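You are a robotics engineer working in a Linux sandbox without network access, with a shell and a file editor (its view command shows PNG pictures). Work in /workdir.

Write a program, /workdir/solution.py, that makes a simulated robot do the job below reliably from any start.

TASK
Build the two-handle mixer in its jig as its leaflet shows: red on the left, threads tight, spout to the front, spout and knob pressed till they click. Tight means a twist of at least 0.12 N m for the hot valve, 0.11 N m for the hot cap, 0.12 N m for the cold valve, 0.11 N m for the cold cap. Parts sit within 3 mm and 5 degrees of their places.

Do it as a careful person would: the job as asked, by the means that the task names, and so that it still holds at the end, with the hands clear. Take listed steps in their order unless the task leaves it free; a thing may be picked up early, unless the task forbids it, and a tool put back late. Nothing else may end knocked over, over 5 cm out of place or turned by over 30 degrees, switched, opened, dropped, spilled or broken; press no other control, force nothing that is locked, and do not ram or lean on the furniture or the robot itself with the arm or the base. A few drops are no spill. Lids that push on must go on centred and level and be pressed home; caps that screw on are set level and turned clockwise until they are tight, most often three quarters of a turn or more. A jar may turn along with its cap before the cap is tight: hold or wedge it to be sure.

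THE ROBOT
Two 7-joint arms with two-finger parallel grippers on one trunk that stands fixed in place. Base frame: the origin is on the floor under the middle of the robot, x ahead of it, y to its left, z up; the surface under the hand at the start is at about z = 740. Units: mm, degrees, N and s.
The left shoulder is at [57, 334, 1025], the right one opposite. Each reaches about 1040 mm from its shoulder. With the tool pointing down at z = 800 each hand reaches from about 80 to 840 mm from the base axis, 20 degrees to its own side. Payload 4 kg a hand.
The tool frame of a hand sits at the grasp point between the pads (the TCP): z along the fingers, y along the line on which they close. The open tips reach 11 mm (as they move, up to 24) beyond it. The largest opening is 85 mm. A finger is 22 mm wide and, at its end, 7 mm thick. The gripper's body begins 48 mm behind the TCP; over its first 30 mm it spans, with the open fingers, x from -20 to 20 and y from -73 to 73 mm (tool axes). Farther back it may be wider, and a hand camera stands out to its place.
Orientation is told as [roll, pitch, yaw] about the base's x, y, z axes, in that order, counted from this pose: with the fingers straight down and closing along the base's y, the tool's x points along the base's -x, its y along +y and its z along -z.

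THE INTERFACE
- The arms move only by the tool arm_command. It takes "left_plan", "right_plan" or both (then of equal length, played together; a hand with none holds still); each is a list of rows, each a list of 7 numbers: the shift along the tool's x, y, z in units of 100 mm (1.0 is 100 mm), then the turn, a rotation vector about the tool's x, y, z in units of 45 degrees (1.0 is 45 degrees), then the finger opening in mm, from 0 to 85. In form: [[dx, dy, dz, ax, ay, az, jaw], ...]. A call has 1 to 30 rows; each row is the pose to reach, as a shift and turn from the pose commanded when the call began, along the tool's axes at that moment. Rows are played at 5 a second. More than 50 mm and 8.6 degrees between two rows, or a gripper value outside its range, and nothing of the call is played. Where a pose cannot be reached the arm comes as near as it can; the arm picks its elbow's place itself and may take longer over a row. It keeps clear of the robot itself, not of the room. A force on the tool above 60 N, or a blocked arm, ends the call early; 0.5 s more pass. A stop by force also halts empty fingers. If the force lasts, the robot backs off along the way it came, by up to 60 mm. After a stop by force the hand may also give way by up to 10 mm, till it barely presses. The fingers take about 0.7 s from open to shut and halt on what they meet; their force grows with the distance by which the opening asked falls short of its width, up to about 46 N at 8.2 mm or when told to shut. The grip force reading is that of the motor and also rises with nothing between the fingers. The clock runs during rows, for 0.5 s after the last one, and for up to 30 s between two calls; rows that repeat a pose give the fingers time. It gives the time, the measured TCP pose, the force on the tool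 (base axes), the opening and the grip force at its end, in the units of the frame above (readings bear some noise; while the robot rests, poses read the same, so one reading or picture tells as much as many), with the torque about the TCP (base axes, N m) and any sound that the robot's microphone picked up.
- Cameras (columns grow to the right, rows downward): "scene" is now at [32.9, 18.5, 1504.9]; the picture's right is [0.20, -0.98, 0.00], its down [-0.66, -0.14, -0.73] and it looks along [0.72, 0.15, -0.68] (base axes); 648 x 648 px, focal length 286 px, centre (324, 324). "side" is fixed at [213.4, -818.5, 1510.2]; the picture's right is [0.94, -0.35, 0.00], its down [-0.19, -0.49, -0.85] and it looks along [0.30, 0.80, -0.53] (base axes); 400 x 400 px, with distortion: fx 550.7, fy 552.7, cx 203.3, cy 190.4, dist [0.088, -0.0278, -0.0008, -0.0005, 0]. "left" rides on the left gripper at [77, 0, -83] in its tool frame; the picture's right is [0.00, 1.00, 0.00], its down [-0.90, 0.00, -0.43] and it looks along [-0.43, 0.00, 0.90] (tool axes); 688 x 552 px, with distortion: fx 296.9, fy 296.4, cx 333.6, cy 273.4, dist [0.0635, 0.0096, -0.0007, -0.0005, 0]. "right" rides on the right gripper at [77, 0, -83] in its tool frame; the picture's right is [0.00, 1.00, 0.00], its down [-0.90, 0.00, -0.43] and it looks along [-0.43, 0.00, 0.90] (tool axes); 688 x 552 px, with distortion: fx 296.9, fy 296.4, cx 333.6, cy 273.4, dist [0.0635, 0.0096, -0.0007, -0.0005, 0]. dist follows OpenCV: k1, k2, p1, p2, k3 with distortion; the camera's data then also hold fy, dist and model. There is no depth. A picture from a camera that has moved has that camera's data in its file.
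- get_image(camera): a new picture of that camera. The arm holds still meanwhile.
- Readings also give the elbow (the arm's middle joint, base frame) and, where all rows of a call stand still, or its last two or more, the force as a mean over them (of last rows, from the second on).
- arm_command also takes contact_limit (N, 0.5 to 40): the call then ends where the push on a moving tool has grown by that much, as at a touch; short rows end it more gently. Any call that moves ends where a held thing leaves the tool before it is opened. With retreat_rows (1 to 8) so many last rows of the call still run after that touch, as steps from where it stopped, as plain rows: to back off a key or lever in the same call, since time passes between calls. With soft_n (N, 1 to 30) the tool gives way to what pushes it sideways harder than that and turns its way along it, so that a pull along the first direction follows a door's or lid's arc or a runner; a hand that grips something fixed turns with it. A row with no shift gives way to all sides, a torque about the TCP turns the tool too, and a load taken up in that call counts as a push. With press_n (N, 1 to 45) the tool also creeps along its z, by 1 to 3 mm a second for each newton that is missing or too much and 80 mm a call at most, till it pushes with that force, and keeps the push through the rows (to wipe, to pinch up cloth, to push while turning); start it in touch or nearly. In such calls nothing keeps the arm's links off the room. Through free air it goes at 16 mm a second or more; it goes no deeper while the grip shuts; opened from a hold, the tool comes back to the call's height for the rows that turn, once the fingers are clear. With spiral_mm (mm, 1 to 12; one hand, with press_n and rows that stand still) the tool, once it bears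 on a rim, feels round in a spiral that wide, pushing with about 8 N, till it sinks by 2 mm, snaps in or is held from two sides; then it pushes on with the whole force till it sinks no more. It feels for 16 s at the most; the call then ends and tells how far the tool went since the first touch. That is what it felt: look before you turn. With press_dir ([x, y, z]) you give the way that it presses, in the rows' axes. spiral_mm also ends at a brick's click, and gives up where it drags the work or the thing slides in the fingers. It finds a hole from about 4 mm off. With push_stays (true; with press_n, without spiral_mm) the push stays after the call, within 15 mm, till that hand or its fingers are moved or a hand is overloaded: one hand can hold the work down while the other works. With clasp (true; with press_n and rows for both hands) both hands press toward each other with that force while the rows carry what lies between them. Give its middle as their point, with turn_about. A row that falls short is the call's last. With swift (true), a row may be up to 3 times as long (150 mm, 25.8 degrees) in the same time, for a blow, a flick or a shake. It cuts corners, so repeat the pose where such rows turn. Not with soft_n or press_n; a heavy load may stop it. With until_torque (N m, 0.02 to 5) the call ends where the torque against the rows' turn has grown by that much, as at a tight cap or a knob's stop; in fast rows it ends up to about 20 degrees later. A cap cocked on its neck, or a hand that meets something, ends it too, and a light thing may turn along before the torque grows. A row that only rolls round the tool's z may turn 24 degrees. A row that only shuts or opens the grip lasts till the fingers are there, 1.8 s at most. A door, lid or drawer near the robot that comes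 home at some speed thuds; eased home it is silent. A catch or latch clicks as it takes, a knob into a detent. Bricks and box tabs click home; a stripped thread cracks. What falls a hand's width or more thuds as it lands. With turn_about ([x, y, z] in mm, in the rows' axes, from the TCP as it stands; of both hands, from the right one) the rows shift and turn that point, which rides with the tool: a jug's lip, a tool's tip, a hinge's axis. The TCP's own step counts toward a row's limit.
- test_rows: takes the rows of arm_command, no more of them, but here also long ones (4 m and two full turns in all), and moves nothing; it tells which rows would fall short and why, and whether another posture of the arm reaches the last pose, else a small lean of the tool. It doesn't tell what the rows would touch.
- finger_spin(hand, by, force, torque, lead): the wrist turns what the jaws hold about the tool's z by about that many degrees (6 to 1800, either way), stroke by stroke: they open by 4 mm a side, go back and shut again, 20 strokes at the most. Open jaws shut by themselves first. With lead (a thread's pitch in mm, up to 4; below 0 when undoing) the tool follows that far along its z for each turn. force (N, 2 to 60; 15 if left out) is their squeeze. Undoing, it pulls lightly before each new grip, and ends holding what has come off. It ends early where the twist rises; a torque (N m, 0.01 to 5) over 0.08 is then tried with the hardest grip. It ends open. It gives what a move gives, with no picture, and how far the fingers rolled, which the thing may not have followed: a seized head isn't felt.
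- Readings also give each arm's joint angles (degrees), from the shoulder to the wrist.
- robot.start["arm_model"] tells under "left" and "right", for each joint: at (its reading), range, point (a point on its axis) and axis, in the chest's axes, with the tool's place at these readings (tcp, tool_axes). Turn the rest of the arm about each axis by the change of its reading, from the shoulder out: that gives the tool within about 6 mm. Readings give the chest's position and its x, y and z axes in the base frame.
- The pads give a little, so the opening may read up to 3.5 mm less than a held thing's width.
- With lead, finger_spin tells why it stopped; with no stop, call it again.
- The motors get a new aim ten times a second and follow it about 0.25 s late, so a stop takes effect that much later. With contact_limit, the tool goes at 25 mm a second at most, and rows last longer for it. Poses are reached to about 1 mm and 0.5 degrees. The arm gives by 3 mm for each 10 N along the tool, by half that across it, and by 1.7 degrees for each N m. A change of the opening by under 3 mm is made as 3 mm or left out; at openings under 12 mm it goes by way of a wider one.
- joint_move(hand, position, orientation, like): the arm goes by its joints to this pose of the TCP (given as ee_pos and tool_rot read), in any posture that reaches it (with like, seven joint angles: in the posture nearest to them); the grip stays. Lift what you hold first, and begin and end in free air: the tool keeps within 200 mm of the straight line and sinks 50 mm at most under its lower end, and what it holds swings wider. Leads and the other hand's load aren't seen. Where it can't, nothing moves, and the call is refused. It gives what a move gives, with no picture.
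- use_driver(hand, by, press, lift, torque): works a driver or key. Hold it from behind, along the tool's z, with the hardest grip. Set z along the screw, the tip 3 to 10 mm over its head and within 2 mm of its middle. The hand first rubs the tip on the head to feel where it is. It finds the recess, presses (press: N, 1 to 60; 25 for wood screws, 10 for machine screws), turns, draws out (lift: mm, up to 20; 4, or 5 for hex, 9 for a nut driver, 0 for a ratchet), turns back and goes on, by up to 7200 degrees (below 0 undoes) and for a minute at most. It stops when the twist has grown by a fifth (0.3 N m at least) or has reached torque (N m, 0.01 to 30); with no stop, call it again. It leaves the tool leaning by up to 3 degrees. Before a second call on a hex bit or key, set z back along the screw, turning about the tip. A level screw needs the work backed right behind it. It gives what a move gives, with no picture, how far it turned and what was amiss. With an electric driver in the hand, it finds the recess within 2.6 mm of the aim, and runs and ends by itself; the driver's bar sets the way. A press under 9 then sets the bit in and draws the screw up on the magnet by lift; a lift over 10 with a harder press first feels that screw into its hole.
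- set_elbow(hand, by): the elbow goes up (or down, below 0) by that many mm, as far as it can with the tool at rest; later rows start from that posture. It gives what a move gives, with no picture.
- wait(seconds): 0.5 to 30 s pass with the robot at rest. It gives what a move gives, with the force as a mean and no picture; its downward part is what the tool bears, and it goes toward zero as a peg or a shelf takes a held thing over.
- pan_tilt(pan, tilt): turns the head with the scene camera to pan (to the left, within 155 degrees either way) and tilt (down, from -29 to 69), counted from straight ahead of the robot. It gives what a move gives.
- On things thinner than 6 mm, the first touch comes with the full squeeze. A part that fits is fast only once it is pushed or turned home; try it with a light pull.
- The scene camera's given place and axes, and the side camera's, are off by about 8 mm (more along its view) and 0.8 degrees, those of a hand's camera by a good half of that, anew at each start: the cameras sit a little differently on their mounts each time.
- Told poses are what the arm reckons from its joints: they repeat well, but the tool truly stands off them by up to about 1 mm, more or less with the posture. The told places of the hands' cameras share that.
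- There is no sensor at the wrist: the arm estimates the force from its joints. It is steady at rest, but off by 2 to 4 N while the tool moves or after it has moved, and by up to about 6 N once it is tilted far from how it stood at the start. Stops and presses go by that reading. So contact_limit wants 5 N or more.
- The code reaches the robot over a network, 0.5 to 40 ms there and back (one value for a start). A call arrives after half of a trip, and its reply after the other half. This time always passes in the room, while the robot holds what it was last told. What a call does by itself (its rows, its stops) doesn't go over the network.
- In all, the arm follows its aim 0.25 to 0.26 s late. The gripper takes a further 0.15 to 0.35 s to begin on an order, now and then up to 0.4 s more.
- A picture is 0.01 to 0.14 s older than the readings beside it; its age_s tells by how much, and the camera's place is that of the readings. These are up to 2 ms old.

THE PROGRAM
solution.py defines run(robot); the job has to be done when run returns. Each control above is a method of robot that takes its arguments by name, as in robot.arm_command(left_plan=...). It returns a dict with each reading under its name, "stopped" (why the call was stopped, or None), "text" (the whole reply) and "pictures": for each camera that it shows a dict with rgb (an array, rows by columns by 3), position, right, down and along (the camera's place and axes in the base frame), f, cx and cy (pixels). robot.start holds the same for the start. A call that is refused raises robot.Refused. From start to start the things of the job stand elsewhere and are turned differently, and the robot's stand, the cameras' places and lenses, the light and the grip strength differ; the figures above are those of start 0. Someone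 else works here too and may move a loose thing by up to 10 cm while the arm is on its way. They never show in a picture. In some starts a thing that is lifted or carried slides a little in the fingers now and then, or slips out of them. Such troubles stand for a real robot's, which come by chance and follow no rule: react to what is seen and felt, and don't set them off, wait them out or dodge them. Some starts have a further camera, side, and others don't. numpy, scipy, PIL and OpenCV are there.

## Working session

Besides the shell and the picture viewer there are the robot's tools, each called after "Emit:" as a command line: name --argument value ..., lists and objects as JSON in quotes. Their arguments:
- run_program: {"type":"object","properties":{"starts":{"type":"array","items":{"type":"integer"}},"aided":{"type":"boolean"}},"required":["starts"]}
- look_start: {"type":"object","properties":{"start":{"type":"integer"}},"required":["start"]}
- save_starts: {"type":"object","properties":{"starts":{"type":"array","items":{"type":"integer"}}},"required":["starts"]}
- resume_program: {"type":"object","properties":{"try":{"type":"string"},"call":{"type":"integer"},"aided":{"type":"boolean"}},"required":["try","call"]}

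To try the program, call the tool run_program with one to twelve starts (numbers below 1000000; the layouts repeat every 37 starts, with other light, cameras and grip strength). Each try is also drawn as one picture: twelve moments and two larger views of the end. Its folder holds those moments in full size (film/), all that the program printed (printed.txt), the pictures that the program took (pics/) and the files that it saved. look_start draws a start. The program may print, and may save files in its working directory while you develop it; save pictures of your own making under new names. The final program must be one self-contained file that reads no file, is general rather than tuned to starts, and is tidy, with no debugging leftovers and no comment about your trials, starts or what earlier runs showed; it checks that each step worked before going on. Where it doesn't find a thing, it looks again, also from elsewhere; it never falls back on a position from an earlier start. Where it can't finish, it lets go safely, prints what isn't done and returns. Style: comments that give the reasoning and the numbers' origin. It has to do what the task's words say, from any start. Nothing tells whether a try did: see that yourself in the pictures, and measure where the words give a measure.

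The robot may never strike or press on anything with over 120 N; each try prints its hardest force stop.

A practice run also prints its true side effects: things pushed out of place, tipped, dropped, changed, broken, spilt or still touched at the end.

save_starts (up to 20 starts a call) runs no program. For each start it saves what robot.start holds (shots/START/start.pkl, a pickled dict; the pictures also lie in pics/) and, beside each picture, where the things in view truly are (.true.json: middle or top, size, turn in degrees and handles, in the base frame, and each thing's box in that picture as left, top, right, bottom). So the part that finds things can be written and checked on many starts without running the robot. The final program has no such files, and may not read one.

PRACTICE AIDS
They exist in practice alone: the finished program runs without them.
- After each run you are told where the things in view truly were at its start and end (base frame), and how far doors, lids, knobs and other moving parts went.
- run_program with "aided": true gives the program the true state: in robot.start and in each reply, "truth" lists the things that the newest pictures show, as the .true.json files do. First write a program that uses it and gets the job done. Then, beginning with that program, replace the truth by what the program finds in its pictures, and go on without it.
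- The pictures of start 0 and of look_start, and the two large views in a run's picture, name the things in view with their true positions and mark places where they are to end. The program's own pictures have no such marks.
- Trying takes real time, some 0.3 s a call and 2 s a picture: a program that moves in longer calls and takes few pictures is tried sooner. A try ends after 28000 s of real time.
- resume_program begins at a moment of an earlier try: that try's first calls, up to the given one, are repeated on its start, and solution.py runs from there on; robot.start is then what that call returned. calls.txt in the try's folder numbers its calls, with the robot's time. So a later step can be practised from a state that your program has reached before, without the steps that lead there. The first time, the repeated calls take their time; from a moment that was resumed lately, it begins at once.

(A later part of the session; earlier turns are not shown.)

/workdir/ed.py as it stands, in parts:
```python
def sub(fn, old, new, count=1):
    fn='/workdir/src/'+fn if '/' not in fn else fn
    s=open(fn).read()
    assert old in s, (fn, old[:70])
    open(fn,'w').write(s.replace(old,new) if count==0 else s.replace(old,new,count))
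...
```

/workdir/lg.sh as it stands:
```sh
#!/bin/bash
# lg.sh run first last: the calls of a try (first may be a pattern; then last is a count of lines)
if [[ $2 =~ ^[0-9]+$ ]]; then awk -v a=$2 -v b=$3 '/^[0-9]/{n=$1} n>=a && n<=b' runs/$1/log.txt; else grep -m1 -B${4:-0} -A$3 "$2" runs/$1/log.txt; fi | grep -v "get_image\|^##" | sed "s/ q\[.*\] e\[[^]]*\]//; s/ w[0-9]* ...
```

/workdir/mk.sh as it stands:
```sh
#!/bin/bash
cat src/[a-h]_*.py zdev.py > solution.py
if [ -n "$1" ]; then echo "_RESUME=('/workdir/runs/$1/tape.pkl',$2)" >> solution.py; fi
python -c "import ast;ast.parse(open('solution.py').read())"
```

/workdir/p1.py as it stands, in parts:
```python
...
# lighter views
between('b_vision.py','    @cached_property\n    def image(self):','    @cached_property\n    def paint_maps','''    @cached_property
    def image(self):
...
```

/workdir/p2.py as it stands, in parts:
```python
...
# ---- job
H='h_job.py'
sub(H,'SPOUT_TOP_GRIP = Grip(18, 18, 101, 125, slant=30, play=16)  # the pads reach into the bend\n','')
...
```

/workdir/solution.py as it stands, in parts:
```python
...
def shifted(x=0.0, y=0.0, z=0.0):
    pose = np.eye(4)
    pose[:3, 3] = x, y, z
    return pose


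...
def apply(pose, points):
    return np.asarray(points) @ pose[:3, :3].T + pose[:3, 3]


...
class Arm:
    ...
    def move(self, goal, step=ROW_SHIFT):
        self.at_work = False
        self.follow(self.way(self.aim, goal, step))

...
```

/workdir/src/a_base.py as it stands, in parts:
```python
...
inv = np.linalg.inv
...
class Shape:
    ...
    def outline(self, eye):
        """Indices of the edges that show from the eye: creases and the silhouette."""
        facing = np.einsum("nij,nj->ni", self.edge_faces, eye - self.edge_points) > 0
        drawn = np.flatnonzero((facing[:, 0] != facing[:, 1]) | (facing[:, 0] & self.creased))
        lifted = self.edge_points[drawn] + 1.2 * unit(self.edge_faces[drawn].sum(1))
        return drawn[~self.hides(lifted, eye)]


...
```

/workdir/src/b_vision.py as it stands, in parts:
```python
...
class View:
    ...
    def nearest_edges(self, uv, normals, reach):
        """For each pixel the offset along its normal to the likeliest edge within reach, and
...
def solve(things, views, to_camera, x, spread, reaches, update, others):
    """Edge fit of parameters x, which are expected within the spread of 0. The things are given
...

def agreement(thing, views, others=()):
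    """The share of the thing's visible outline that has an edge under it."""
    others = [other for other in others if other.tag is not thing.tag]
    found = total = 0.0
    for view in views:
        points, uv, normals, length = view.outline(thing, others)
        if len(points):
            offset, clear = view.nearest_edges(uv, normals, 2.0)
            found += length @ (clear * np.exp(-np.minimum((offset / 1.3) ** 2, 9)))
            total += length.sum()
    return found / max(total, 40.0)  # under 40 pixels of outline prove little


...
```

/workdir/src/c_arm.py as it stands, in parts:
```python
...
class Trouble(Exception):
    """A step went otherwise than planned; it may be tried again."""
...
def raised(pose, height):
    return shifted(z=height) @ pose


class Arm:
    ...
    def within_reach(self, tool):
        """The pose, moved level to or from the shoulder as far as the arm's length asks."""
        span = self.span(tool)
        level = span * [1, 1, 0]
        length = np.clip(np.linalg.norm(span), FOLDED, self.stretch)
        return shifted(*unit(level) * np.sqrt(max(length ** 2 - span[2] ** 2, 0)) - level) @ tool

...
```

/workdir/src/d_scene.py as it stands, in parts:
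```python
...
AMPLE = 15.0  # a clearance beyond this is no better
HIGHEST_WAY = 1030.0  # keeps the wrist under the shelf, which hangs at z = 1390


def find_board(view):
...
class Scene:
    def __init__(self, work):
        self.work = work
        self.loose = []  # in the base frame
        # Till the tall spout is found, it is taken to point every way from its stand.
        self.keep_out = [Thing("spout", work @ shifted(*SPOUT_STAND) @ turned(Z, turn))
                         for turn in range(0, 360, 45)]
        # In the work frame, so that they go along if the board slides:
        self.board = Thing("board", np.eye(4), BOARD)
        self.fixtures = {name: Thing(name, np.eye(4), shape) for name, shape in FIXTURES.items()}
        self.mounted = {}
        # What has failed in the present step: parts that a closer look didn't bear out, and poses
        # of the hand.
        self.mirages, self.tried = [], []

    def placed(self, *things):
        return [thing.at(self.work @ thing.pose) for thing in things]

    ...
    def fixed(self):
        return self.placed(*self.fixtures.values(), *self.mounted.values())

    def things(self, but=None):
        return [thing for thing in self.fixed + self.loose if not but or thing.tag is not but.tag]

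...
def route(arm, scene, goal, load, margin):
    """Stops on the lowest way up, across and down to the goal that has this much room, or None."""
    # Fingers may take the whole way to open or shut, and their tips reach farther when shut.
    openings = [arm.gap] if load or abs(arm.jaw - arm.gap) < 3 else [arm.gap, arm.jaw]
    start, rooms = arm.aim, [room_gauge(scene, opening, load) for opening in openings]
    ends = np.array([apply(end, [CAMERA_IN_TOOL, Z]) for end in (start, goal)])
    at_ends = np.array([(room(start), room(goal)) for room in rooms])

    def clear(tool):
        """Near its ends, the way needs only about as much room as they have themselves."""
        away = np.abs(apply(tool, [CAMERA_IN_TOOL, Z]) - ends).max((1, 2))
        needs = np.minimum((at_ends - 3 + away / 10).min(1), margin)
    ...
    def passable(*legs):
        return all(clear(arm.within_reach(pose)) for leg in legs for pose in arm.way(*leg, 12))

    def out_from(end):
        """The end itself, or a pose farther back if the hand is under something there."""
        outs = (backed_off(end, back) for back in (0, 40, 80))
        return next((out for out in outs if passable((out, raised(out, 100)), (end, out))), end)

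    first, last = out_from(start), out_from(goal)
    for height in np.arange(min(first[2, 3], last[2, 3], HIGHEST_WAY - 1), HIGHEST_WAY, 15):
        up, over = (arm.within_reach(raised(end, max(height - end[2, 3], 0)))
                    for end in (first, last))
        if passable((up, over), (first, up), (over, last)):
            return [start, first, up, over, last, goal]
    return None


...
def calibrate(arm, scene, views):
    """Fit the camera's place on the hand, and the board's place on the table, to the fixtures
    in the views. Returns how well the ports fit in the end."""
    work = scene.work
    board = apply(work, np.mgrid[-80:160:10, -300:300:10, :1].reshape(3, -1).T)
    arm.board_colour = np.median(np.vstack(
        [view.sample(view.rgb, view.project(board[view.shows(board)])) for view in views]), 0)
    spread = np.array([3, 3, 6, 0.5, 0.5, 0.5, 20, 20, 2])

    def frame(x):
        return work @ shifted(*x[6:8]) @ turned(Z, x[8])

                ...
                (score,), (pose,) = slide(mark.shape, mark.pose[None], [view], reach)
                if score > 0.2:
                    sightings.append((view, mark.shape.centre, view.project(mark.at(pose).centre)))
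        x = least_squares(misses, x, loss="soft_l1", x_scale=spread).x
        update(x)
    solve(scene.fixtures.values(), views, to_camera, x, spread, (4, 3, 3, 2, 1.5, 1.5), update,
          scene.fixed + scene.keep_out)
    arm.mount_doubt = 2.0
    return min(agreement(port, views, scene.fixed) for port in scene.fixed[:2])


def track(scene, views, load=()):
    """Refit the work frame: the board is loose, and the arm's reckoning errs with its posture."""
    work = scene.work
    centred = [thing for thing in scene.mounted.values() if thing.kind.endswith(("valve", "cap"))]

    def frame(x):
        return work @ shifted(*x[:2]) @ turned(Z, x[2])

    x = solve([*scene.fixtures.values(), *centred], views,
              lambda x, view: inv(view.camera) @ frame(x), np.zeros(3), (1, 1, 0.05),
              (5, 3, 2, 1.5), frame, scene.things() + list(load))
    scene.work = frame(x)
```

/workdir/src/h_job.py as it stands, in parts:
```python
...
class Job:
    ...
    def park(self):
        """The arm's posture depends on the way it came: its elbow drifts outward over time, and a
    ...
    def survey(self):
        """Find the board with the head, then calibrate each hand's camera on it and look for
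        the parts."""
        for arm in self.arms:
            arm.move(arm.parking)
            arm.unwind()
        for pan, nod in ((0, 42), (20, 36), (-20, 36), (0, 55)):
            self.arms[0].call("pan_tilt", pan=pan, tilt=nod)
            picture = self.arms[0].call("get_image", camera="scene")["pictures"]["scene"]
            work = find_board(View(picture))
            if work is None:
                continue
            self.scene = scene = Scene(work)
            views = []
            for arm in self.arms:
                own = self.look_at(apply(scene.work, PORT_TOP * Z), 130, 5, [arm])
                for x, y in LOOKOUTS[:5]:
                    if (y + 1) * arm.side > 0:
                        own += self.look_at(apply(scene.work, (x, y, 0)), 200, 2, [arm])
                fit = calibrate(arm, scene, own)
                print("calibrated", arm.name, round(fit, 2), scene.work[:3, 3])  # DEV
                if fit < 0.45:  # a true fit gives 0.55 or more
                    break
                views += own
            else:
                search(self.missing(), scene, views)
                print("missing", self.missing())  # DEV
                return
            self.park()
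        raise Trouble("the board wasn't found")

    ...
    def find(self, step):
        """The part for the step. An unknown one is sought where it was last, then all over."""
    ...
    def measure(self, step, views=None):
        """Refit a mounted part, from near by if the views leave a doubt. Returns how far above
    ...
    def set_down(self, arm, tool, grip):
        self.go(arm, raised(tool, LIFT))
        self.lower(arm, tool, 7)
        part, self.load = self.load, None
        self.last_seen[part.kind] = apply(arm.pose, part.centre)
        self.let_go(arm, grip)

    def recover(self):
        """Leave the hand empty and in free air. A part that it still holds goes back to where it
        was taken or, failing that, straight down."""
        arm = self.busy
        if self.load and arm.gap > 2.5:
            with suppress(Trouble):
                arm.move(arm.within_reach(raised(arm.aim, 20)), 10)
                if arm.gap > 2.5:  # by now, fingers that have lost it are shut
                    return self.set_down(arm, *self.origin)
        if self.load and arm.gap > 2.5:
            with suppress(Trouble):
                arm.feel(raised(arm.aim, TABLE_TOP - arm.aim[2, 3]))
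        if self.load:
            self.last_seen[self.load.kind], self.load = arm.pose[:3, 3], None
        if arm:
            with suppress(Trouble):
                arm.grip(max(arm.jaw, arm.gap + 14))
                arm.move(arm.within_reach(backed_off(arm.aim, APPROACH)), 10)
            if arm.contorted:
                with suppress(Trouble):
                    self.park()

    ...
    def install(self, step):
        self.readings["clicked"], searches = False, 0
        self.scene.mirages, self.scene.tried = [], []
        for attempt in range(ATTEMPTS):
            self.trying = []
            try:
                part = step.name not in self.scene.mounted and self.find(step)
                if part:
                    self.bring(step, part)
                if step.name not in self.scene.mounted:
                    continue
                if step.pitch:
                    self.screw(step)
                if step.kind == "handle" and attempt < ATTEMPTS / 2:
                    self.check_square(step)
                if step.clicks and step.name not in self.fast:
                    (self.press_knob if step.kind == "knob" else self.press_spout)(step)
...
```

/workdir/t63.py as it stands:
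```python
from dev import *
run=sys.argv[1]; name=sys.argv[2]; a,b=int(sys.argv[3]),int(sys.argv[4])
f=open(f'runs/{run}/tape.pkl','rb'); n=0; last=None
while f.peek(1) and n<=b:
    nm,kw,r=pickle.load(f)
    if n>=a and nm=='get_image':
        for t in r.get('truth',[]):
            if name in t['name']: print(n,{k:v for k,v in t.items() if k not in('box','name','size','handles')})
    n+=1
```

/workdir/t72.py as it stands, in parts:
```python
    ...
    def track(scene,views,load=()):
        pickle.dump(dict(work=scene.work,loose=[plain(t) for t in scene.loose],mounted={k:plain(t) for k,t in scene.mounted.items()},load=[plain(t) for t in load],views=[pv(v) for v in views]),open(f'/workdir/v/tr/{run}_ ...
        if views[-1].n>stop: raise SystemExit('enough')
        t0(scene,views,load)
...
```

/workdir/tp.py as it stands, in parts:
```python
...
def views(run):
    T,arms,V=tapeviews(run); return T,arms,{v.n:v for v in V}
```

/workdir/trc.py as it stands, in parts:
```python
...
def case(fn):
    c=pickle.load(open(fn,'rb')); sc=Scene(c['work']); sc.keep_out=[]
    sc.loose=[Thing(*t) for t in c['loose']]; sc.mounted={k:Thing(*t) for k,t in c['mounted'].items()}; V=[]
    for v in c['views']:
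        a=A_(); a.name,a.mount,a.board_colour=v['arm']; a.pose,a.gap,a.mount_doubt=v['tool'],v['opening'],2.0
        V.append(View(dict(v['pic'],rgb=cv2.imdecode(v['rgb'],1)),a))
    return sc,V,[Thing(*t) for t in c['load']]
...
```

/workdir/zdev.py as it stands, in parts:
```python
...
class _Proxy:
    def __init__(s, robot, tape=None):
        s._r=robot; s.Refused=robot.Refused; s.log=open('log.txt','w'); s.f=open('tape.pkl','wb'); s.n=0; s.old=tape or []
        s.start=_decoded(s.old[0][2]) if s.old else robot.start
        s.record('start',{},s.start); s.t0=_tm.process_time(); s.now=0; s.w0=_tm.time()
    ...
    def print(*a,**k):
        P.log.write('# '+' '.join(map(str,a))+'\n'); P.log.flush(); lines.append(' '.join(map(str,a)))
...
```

```bash
cd /workdir; cat ed.py; rm -rf v/src_038; cp -r src v/src_038; cat > /tmp/p.py <<'E'
from ed import *
sub('b_vision','''def agreement(thing, views, others=()):
    """The share of the thing's visible outline that has an edge under it."""
    others = [other for other in others if other.tag is not thing.tag]
    found = total = 0.0
    for view in views:
        points, uv, normals, length = view.outline(thing, others)
        if len(points):
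            offset, clear = view.nearest_edges(uv, normals, 2.0)
            found += length @ (clear * np.exp(-np.minimum((offset / 1.3) ** 2, 9)))
            total += length.sum()
    return found / max(total, 40.0)  # under 40 pixels of outline prove little
''','''def support(things, views, others):
    """How many pixels of the things' visible outline have an edge under them, and of how many."""
    found = total = 0.0
    for thing, view in itertools.product(things, views):
        points, uv, normals, length = view.outline(
            thing, [other for other in others if other.tag is not thing.tag])
        if len(points):
            offset, clear = view.nearest_edges(uv, normals, 2.0)
            found += length @ (clear * np.exp(-np.minimum((offset / 1.3) ** 2, 9)))
            total += length.sum()
    return found, total


def agreement(thing, views, others=()):
    """The share of the thing's visible outline that has an edge under it."""
    found, total = support([thing], views, others)
    return found / max(total, 40.0)  # under 40 pixels of outline prove little
''')
sub('d_scene','''HIGHEST_WAY = 1030.0  # keeps the wrist under the shelf, which hangs at z = 1390
''','''HIGHEST_WAY = 1030.0  # keeps the wrist under the shelf, which hangs at z = 1390
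SAG = 20.0  # how far a part may slide down in the fingers and still be held: the pads' width
''')
sub('d_scene','''    def __init__(self, work):
        self.work = work
''','''    def __init__(self, work, mounted=()):
        self.work = work
        self.adrift = False  # whether the board has been found gone from there
''')
sub('d_scene','''        self.mounted = {}
''','''        self.mounted = dict(mounted)
''')
sub('d_scene','''    first, last = out_from(start), out_from(goal)
    for height in np.arange(min(first[2, 3], last[2, 3], HIGHEST_WAY - 1), HIGHEST_WAY, 15):
        up, over = (arm.within_reach(raised(end, max(height - end[2, 3], 0)))
                    for end in (first, last))
        if passable((up, over), (first, up), (over, last)):
            return [start, first, up, over, last, goal]
    return None
''','''    def across(height, extra):
        up, over = (arm.within_reach(raised(end, max(height - end[2, 3], 0) + extra))
                    for end in (first, last))
        if passable((up, over), (first, up), (over, last)):
            return [start, first, up, over, last, goal]
        return None

    first, last = out_from(start), out_from(goal)
    lowest = HIGHEST_WAY if scene.adrift else min(first[2, 3], last[2, 3])
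    for height in np.arange(min(lowest, HIGHEST_WAY - 1), HIGHEST_WAY, 15):
        stops = across(height, 0)
        if stops:
            return (load and across(height, min(SAG, HIGHEST_WAY - height))) or stops
    return None
''')
sub('d_scene','''    """Stops on the lowest way up, across and down to the goal that has this much room, or None."""
''','''    """Stops on the lowest way up, across and down to the goal that has this much room, or None.
    A load goes higher than it has to, lest it sag and catch on something."""
''')
sub('d_scene','''    in the views. Returns how well the ports fit in the end."""''','''    in the views. Returns the share of their outline that fits in the end."""''')
sub('d_scene','''    return min(agreement(port, views, scene.fixed) for port in scene.fixed[:2])
''','''    found, total = support(scene.placed(*scene.fixtures.values()), views, scene.fixed)
    return found / max(total, 1.0)
''')
sub('d_scene','''    x = solve([*scene.fixtures.values(), *centred], views,
              lambda x, view: inv(view.camera) @ frame(x), np.zeros(3), (1, 1, 0.05),
              (5, 3, 2, 1.5), frame, scene.things() + list(load))
    scene.work = frame(x)''','''    others = scene.things() + list(load)
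    x = solve([*scene.fixtures.values(), *centred], views,
              lambda x, view: inv(view.camera) @ frame(x), np.zeros(3), (1, 1, 0.05),
              (5, 3, 2, 1.5), frame, others)
    scene.work = frame(x)
    # Half of the outline or more has an edge under it, and about a tenth by chance.
    found, total = support(scene.placed(*scene.fixtures.values()), views, others)
    if total > 300 and found < 0.2 * total:
        scene.adrift = True
        raise Trouble("the board has slid")''')
sub('h_job','''        the parts."""
        for arm in self.arms:
''','''        the parts."""
        self.park()
        for arm in self.arms:
''')
sub('h_job','''            self.scene = scene = Scene(work)
''','''            self.scene = scene = Scene(work, self.scene.mounted if self.scene else ())
''')
sub('h_job','''            try:
                part = step.name not in self.scene.mounted and self.find(step)
''','''            try:
                if self.scene.adrift:
                    self.survey()
                part = step.name not in self.scene.mounted and self.find(step)
''')
E
python /tmp/p.py; ./mk.sh; grep -n "keep_out" src/*.py
```

```text
def sub(fn, old, new, count=1):
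    fn='/workdir/src/'+fn if '/' not in fn else fn
    s=open(fn).read()
    assert old in s, (fn, old[:70])
    open(fn,'w').write(s.replace(old,new) if count==0 else s.replace(old,new,count))
def between(fn, a, b, new):
    fn='/workdir/src/'+fn if '/' not in fn else fn
    s=open(fn).read()
    i=s.index(a); j=s.index(b,i+1) if b else len(s)
    open(fn,'w').write(s[:i]+new+s[j:])
src/d_scene.py:35:        self.keep_out = [Thing("spout", work @ shifted(*SPOUT_STAND) @ turned(Z, turn))
src/d_scene.py:57:            self.keep_out = []
src/d_scene.py:58:        clouds = [thing.cloud for thing in self.things(but) + self.keep_out]
src/d_scene.py:225:          scene.fixed + scene.keep_out)Traceback (most recent call last):
  File "/tmp/p.py", line 2, in <module>
    sub('b_vision','''def agreement(thing, views, others=()):
    ~~~^^^^^^^^^^^^^^^^^^^^^^^^^^^^^^^^^^^^^^^^^^^^^^^^^^^^^^
        """The share of the thing's visible outline that has an edge under it."""
        ^^^^^^^^^^^^^^^^^^^^^^^^^^^^^^^^^^^^^^^^^^^^^^^^^^^^^^^^^^^^^^^^^^^^^^^^^
    ...<25 lines>...
        return found / max(total, 40.0)  # under 40 pixels of outline prove little
        ^^^^^^^^^^^^^^^^^^^^^^^^^^^^^^^^^^^^^^^^^^^^^^^^^^^^^^^^^^^^^^^^^^^^^^^^^^
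    ''')
    ^^^^
  File "/workdir/ed.py", line 3, in sub
    s=open(fn).read()
      ~~~~^^^^
FileNotFoundError: [Errno 2] No such file or directory: '/workdir/src/b_vision'
```

```bash
cd /workdir; sed -i -E "s/^sub\('([a-h]_[a-z]+)'/sub('\1.py'/" /tmp/p.py; cat >> /tmp/p.py <<'E'
sub('h_job.py','''                    self.survey()
''','''                    self.survey()
                if attempt and step.name in self.scene.mounted:
                    self.measure(step)
''')
sub('h_job.py','''                if fit < 0.45:  # a true fit gives 0.55 or more
                    break
''','''                if fit < 0.4:  # a true fit gives 0.55 or more
                    scene.adrift = True
                    break
''')
E
python /tmp/p.py; ./mk.sh; cat > t73.py <<'E'
from trc import *
R=[]
for fn in sorted(glob.glob('v/tr/*.pkl')):
    sc,V,load=case(fn)
    try: track(sc,V,load)
    except Trouble: print('slid',fn)
    f,t=support(sc.placed(*sc.fixtures.values()),V,sc.things()+load); R.append((round(f/t,2),int(t),fn[9:-4]))
print(sorted(R)[:14])
E
python t73.py; grep -h calibrated runs/03[68]*/log.txt | awk '{print $4}' | sort | head -5
```

```text
slid v/tr/038_start21_0497.pkl
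slid v/tr/038_start21_0508.pkl
slid v/tr/038_start21_0512.pkl
[(0.03, 1606, 'start21_0512'), (0.04, 749, 'start21_0497'), (0.04, 1800, 'start21_0508'), (0.39, 1140, 'start21_0133'), (0.45, 2094, 'start21_0415'), (0.45, 2709, 'start21_0254'), (0.47, 379, 'start66_0541'), (0.52, 773, 'start66_0063'), (0.54, 1091, 'start21_0476'), (0.57, 1401, 'start21_0242'), (0.57, 1499, 'start21_0073'), (0.58, 1254, 'start6_0275'), (0.58, 1282, 'start66_0072'), (0.59, 125, 'start21_0431')]
0.56
0.62
0.63
0.64
0.64
```

```bash
cd /workdir; ./mk.sh 038_start21 496; echo "SAG=0.0" >> solution.py; grep -E "^ *49[5-7]" runs/038_start21/calls.txt | cut -c1-150
```

```text
495 1084.8 s arm_command
496 1088.8 s arm_command
497 1088.8 s get_image
```

Emit:
resume_program --try "038_start21" --call 496 --aided true

```text
start 21: the program ran to its end; ended at 2408 s after 325 calls; force stops 0; side effects: none; picture: runs/039_start21/film.png
truly, at the start (base frame, mm): bell shroud middle [625.0, 305.0, 769.0], turned 92.0 degrees; cross handle middle [675.0, 210.0, 760.0], turned -90.0 degrees; bell shroud middle [585.0, -165.0, 769.0], turned -90.0 degrees; cross handle middle [675.0, -110.0, 760.0], turned -90.0 degrees; spout ring middle [743.0, 383.0, 758.0], turned 86.0 degrees; waste rod middle [780.0, -100.0, 797.0], turned -90.0 degrees; hot valve middle [507.0, 48.0, 751.0], turned -160.0 degrees; hot cap middle [521.0, 332.0, 753.0], turned 146.0 degrees; cold valve middle [585.0, -90.0, 784.0], turned -90.0 degrees; cold cap middle [585.0, -240.0, 757.0], turned -90.0 degrees; swan spout middle [790.0, 237.0, 834.0], turned -179.0 degrees; rod knob middle [661.0, -206.0, 757.0], turned 85.0 degrees; tap body middle [657.0, 50.0, 793.0], turned -90.0 degrees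; tap board middle [690.0, 50.0, 763.0], turned -90.0 degrees; microfibre cloth middle [759.0, -432.0, 760.0], its own corners [[732.0, -333.0, 743.0], [739.0, -472.0, 742.0], [727.0, -526.0, 767.0], [850.0, -321.0, 742.0]], 31% lying open
truly, at the end (base frame, mm): bell shroud middle [560.0, 97.0, 825.0], turned -90.0 degrees; cross handle middle [560.0, 97.0, 856.0], turned -170.0 degrees; bell shroud middle [579.0, -3.0, 825.0], turned -151.0 degrees; cross handle middle [579.0, -3.0, 856.0], turned -80.0 degrees; spout ring middle [569.0, 47.0, 814.0], turned -38.0 degrees; waste rod middle [602.0, 53.0, 837.0], turned 7.0 degrees; hot valve middle [560.0, 97.0, 842.0], turned 51.0 degrees; hot cap middle [560.0, 97.0, 874.0], turned -152.0 degrees; cold valve middle [579.0, -3.0, 842.0], turned -130.0 degrees; cold cap middle [579.0, -3.0, 874.0], turned -179.0 degrees; swan spout middle [813.0, 260.0, 753.0], turned 85.0 degrees; rod knob middle [600.0, 54.0, 886.0], turned -131.0 degrees
Not done: spout. | cpu 690s 585MB
```

```bash
cd /workdir; grep -A400 "board has slid" runs/039_start21/log.txt | grep "^#" | cut -c1-150 | head -50; ./lg.sh 039_start21 497 512; python t63.py 039_start21 "swan spout" 496 620 | cut -c1-120 | awk '{k=$3 $4 $5; if(k!=p) print; p=k}'
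```

```text
# spout: the board has slid
#   lower 9.2
#   spiral 7.1 [ 4.7 -4.8  7.1]
# calibrated left 0.61 [569.8  46.6 750. ]
# calibrated right 0.64 [570.8  46.1 750. ]
# missing ['spout']
# spout: the spout isn't where it was
# spout: the spout isn't where it was
# spout: the spout isn't where it was
# unwind left
# spout: the spout wasn't found
# spout: the spout wasn't found
# Traceback (most recent call last):
# Stopped: gave up on the spout.
# Not done: spout.
# spout: the board has slid
498 L c3 [639.3,35.8,970.4] [-0.5,29.1,-120.9] F[-0.2,1.1,-2.7] T-0.04 g18.0 
499 L c16 [782.7,194.6,888.9] [3.5,29.3,-163.2] F[0.7,1.5,-2.6] T0.03 g18.0 
500 L c4 feel [784.2,194.6,863.4] [3.9,29.6,-163.0] F[0.9,0.7,-0.8] T0.01 g18.0 ['row 4 : touch
501 L c2 feel [783.3,193.7,863.1] [3.7,29.8,-163.3] F[-0.3,1.5,0.5] T-0.09 g18.0 ['row 2 : touch
# lower 9.2
502 L c6 {'press_n': 12,'spiral_mm': 4} [785.2,190.4,861.2] [3.2,30.0,-160.2] F[0.3,4.4,4.8] T-0.07 g18.0 ['the left tool went since the first touch: [2.1,-3.5,-2.0]']
503 L c1 [785.6,188.3,861.1] [3.3,29.6,-160.3] F[1.0,2.3,1.5] T0.01 g18.0 
504 L c1 [786.1,186.7,861.4] [3.7,29.3,-160.3] F[0.7,0.8,-1.0] T-0.07 g18.0 
505 L c1 feel [787.7,188.3,861.0] [4.1,30.0,-160.0] F[1.3,1.3,-1.4] T-0.02 g18.0 ['row 1 : touch
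# spiral 7.1 [ 4.7 -4.8 7.1]
506 L c1 [786.6,187.7,860.9] [3.8,29.4,-160.1] F[0.7,1.3,-1.5] T-0.05 g16.7 
507 L c1 [786.6,187.8,860.9] [3.8,29.4,-160.1] F[0.7,1.3,-1.5] T-0.04 g20.1 
508 L c1 [786.6,187.8,860.9] [3.8,29.4,-160.1] F[0.6,1.3,-1.5] T-0.05 g24.1 
509 L c1 [786.6,187.7,860.9] [3.8,29.4,-160.1] F[0.7,1.4,-1.5] T-0.06 g42.2 
510 L c3 [767.0,183.5,895.7] [3.8,29.4,-160.1] F[1.3,0.8,-0.6] T0.01 g42.2 
511 L c18 [340.4,430.9,993.7] [0.1,-0.3,179.8] F[0.6,0.2,-0.5] T0.2 g42.2 
512 L c1 [340.9,429.7,990.6] [0.1,-0.3,179.8] F[0.7,0.5,-0.6] T0.21 g42.2 
497 {'centre': [621.0, 88.0, 914.0], 'yaw': -137.0, 'tilt': 10, 'foot_top_z': [823.0, 1005.0]}
515 {'centre': [813.0, 260.0, 753.0], 'yaw': 85.0, 'tilt': 93, 'foot_top_z': [732.0, 774.0]}
```

View /workdir/runs/039_start21/film.png

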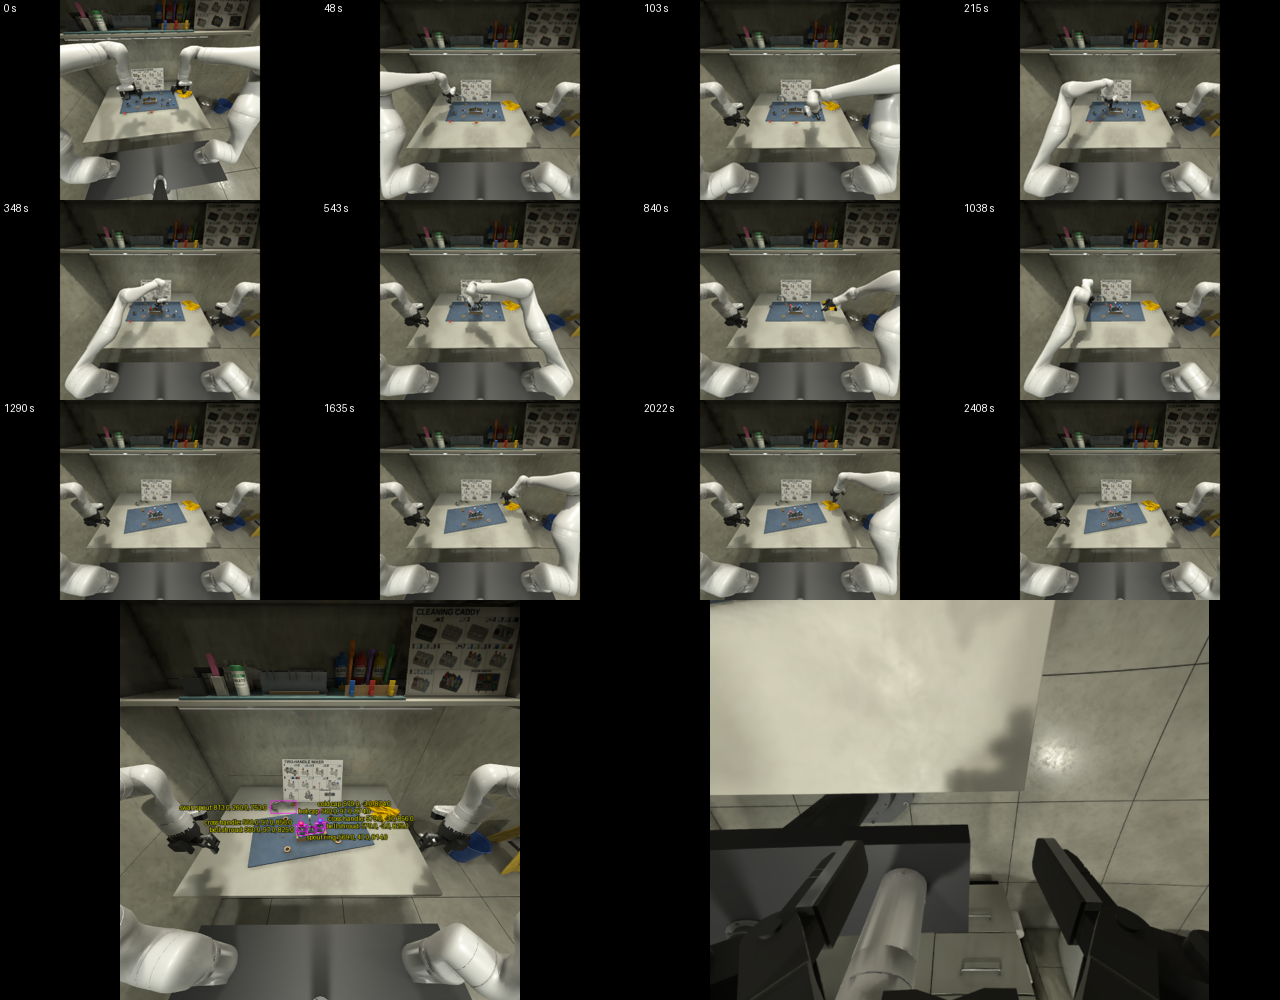

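```bash
cd /workdir; cat > /tmp/p.py <<'E'
from ed import *
sub('h_job.py','''            with suppress(Trouble):
                arm.move(arm.within_reach(raised(arm.aim, 20)), 10)
                if arm.gap > 2.5:  # by now, fingers that have lost it are shut
                    return self.set_down(arm, *self.origin)
''','''            tool, grip = self.origin
            if self.scene.adrift:  # its place has slid too; a front corner is clear of the jig
                corner = apply(self.scene.work, (-80, 280 * arm.side, 0))
                tool = shifted(*(corner - tool[:3, 3])[:2]) @ tool
            with suppress(Trouble):
                arm.move(arm.within_reach(raised(arm.aim, 20)), 10)
                if arm.gap > 2.5:  # by now, fingers that have lost it are shut
                    return self.set_down(arm, tool, grip)
''')
E
python /tmp/p.py; ./mk.sh 038_start21 496; echo "SAG=0.0" >> solution.py
```

```text
(no output)
```

Emit:
resume_program --try "038_start21" --call 496 --aided true

```text
start 21: the program ran to its end; ended at 1412 s after 121 calls; force stops 0; side effects: none; picture: runs/040_start21/film.png
truly, at the start (base frame, mm): bell shroud middle [625.0, 305.0, 769.0], turned 92.0 degrees; cross handle middle [675.0, 210.0, 760.0], turned -90.0 degrees; bell shroud middle [585.0, -165.0, 769.0], turned -90.0 degrees; cross handle middle [675.0, -110.0, 760.0], turned -90.0 degrees; spout ring middle [743.0, 383.0, 758.0], turned 86.0 degrees; waste rod middle [780.0, -100.0, 797.0], turned -90.0 degrees; hot valve middle [507.0, 48.0, 751.0], turned -160.0 degrees; hot cap middle [521.0, 332.0, 753.0], turned 146.0 degrees; cold valve middle [585.0, -90.0, 784.0], turned -90.0 degrees; cold cap middle [585.0,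 -240.0, 757.0], turned -90.0 degrees; swan spout middle [790.0, 237.0, 834.0], turned -179.0 degrees; rod knob middle [661.0, -206.0, 757.0], turned 85.0 degrees; tap body middle [657.0, 50.0, 793.0], turned -90.0 degrees; tap board middle [690.0, 50.0, 763.0], turned -90.0 degrees; microfibre cloth middle [759.0, -432.0, 760.0], its own corners [[732.0, -333.0, 743.0], [739.0, -472.0, 742.0], [727.0, -526.0, 767.0], [850.0, -321.0, 742.0]], 31% lying open
truly, at the end (base frame, mm): bell shroud middle [560.0, 97.0, 825.0], turned -90.0 degrees; cross handle middle [560.0, 97.0, 856.0], turned -169.0 degrees; bell shroud middle [579.0, -4.0, 825.0], turned -151.0 degrees; cross handle middle [579.0, -3.0, 856.0], turned -80.0 degrees; spout ring middle [569.0, 46.0, 814.0], turned -37.0 degrees; waste rod middle [603.0, 53.0, 836.0], turned 7.0 degrees; hot cap middle [560.0, 97.0, 874.0], turned -152.0 degrees; cold cap middle [579.0, -3.0, 874.0], turned -179.0 degrees; swan spout middle [527.0, 39.0, 893.0], turned -80.0 degrees; rod knob middle [603.0, 53.0, 886.0], turned -131.0 degrees
The mixer is built. | cpu 209s 602MB
```

```bash
cd /workdir; cat t61.py; python t61.py 038; grep "measure cold handle\|measure hot handle" runs/038_start66/log.txt
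```

```text
import pickle,sys,glob,re
def wrap(a,p): return (a+p/2)%p-p/2
for run in sorted(glob.glob('runs/03[01]_start*')) if len(sys.argv)<2 else sorted(glob.glob(f'runs/{sys.argv[1]}_start*')):
    f=open(run+'/tape.pkl','rb'); H={1:[],-1:[]}; n=0; hub=None
    while f.peek(1):
        name,kw,r=pickle.load(f); T=r.get('truth') or []
        for t in T:
            if t['name']=='tap body': hub=t['centre']
        if name=='get_image' and hub:
          for t in T:
            if t['name']=='cross handle' and 854<t['centre'][2]<858:
                s=1 if t['centre'][1]>hub[1] else -1
                cap=[c for c in T if c['name'].endswith('cap') and abs(c['centre'][1]-t['centre'][1])<5 and c['centre'][2]>870]
                e=(round(wrap(t['yaw'],90)),'' if not cap else 'c' if cap[0]['centre'][2]>875.5 else 'T')
                if not H[s] or H[s][-1][1:]!=e: H[s].append((n,*e))
        n+=1
    log=open(run+'/log.txt').read()
    for s,w in ((1,'hot'),(-1,'cold')):
        m=[round(wrap(float(x),90),1) for x in re.findall(rf'# measure {w} handle .*? yaw (\S+)',log)]
        print(run[5:].replace('_start',':'),w[0],m,' '.join(f'{y}{c}' for n,y,c in H[s]))
038:15 h [2.3, 1.2, 0.2] 0 1 1c 0T
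038:15 c [-0.4, 2.7] 1 1c 1T
038:21 h [1.8] 0 0c -1T 0T -1T 10T 11T 19T
038:21 c [-2.4, 0.1] -1 -1c -1T 10T 11T
038:3 h [2.2, 0.2, -0.4] 0 0c 0T
038:3 c [1.4, -1.3] 0 0c 0T
038:34 h [1.5, 0.0] 0 0c 0T
038:34 c [0.6, -0.8] 1 1c 2c 1T
038:35 h [2.5, 0.1, -0.1] 1 1c 1T
038:35 c [-0.5, -0.8] 0 -1 -1c 0c -1T
038:36 h [0.5, -0.9] 0 0c 0T
038:36 c [-0.3, -1.1, -0.3] 1 1c 1T
038:6 h [1.7, 0.6] 0 0c 0T
038:6 c [1.7, -1.8] 1 1c 1T
038:66 h [-2.4, -3.6, 0.6, -0.7] -3 0 0c -1T 0T -1T
038:66 c [1.8, 7.2] 4 4c 3T 4T
038:70 h [2.1, 0.2, -0.1] 0 0c 0T
038:70 c [-0.7, 0.2] 1 1c 1T
# measure hot handle 0.4 0.37 off [-0. -0.] yaw -2.4 [701.5   1.7]
# measure hot handle 0.2 0.41 off [-0.1 -0. ] yaw -3.6 [701.1   1.1]
# measure hot handle 0.3 0.39 off [ 0. -0.] yaw 0.6 [701.8   0.9]
# measure cold handle 0.8 0.4 off [-0.1  0.1] yaw 1.8 [700.9   0.1]
# measure hot handle 0.4 0.35 off [ 0. -0.] yaw -0.7 [702.2   0.9]
# measure cold handle -0.4 0.37 off [-0.  0.] yaw 7.2 [702.2   0.9]
```

```bash
cd /workdir; ./mk.sh; tail -3 solution.py; rm -f runs/039_*/tape.pkl runs/040_*/tape.pkl
```

```text
            raise Trouble('askew, forced')
    _cs(self,step)
Job.check_square=_check_square
```

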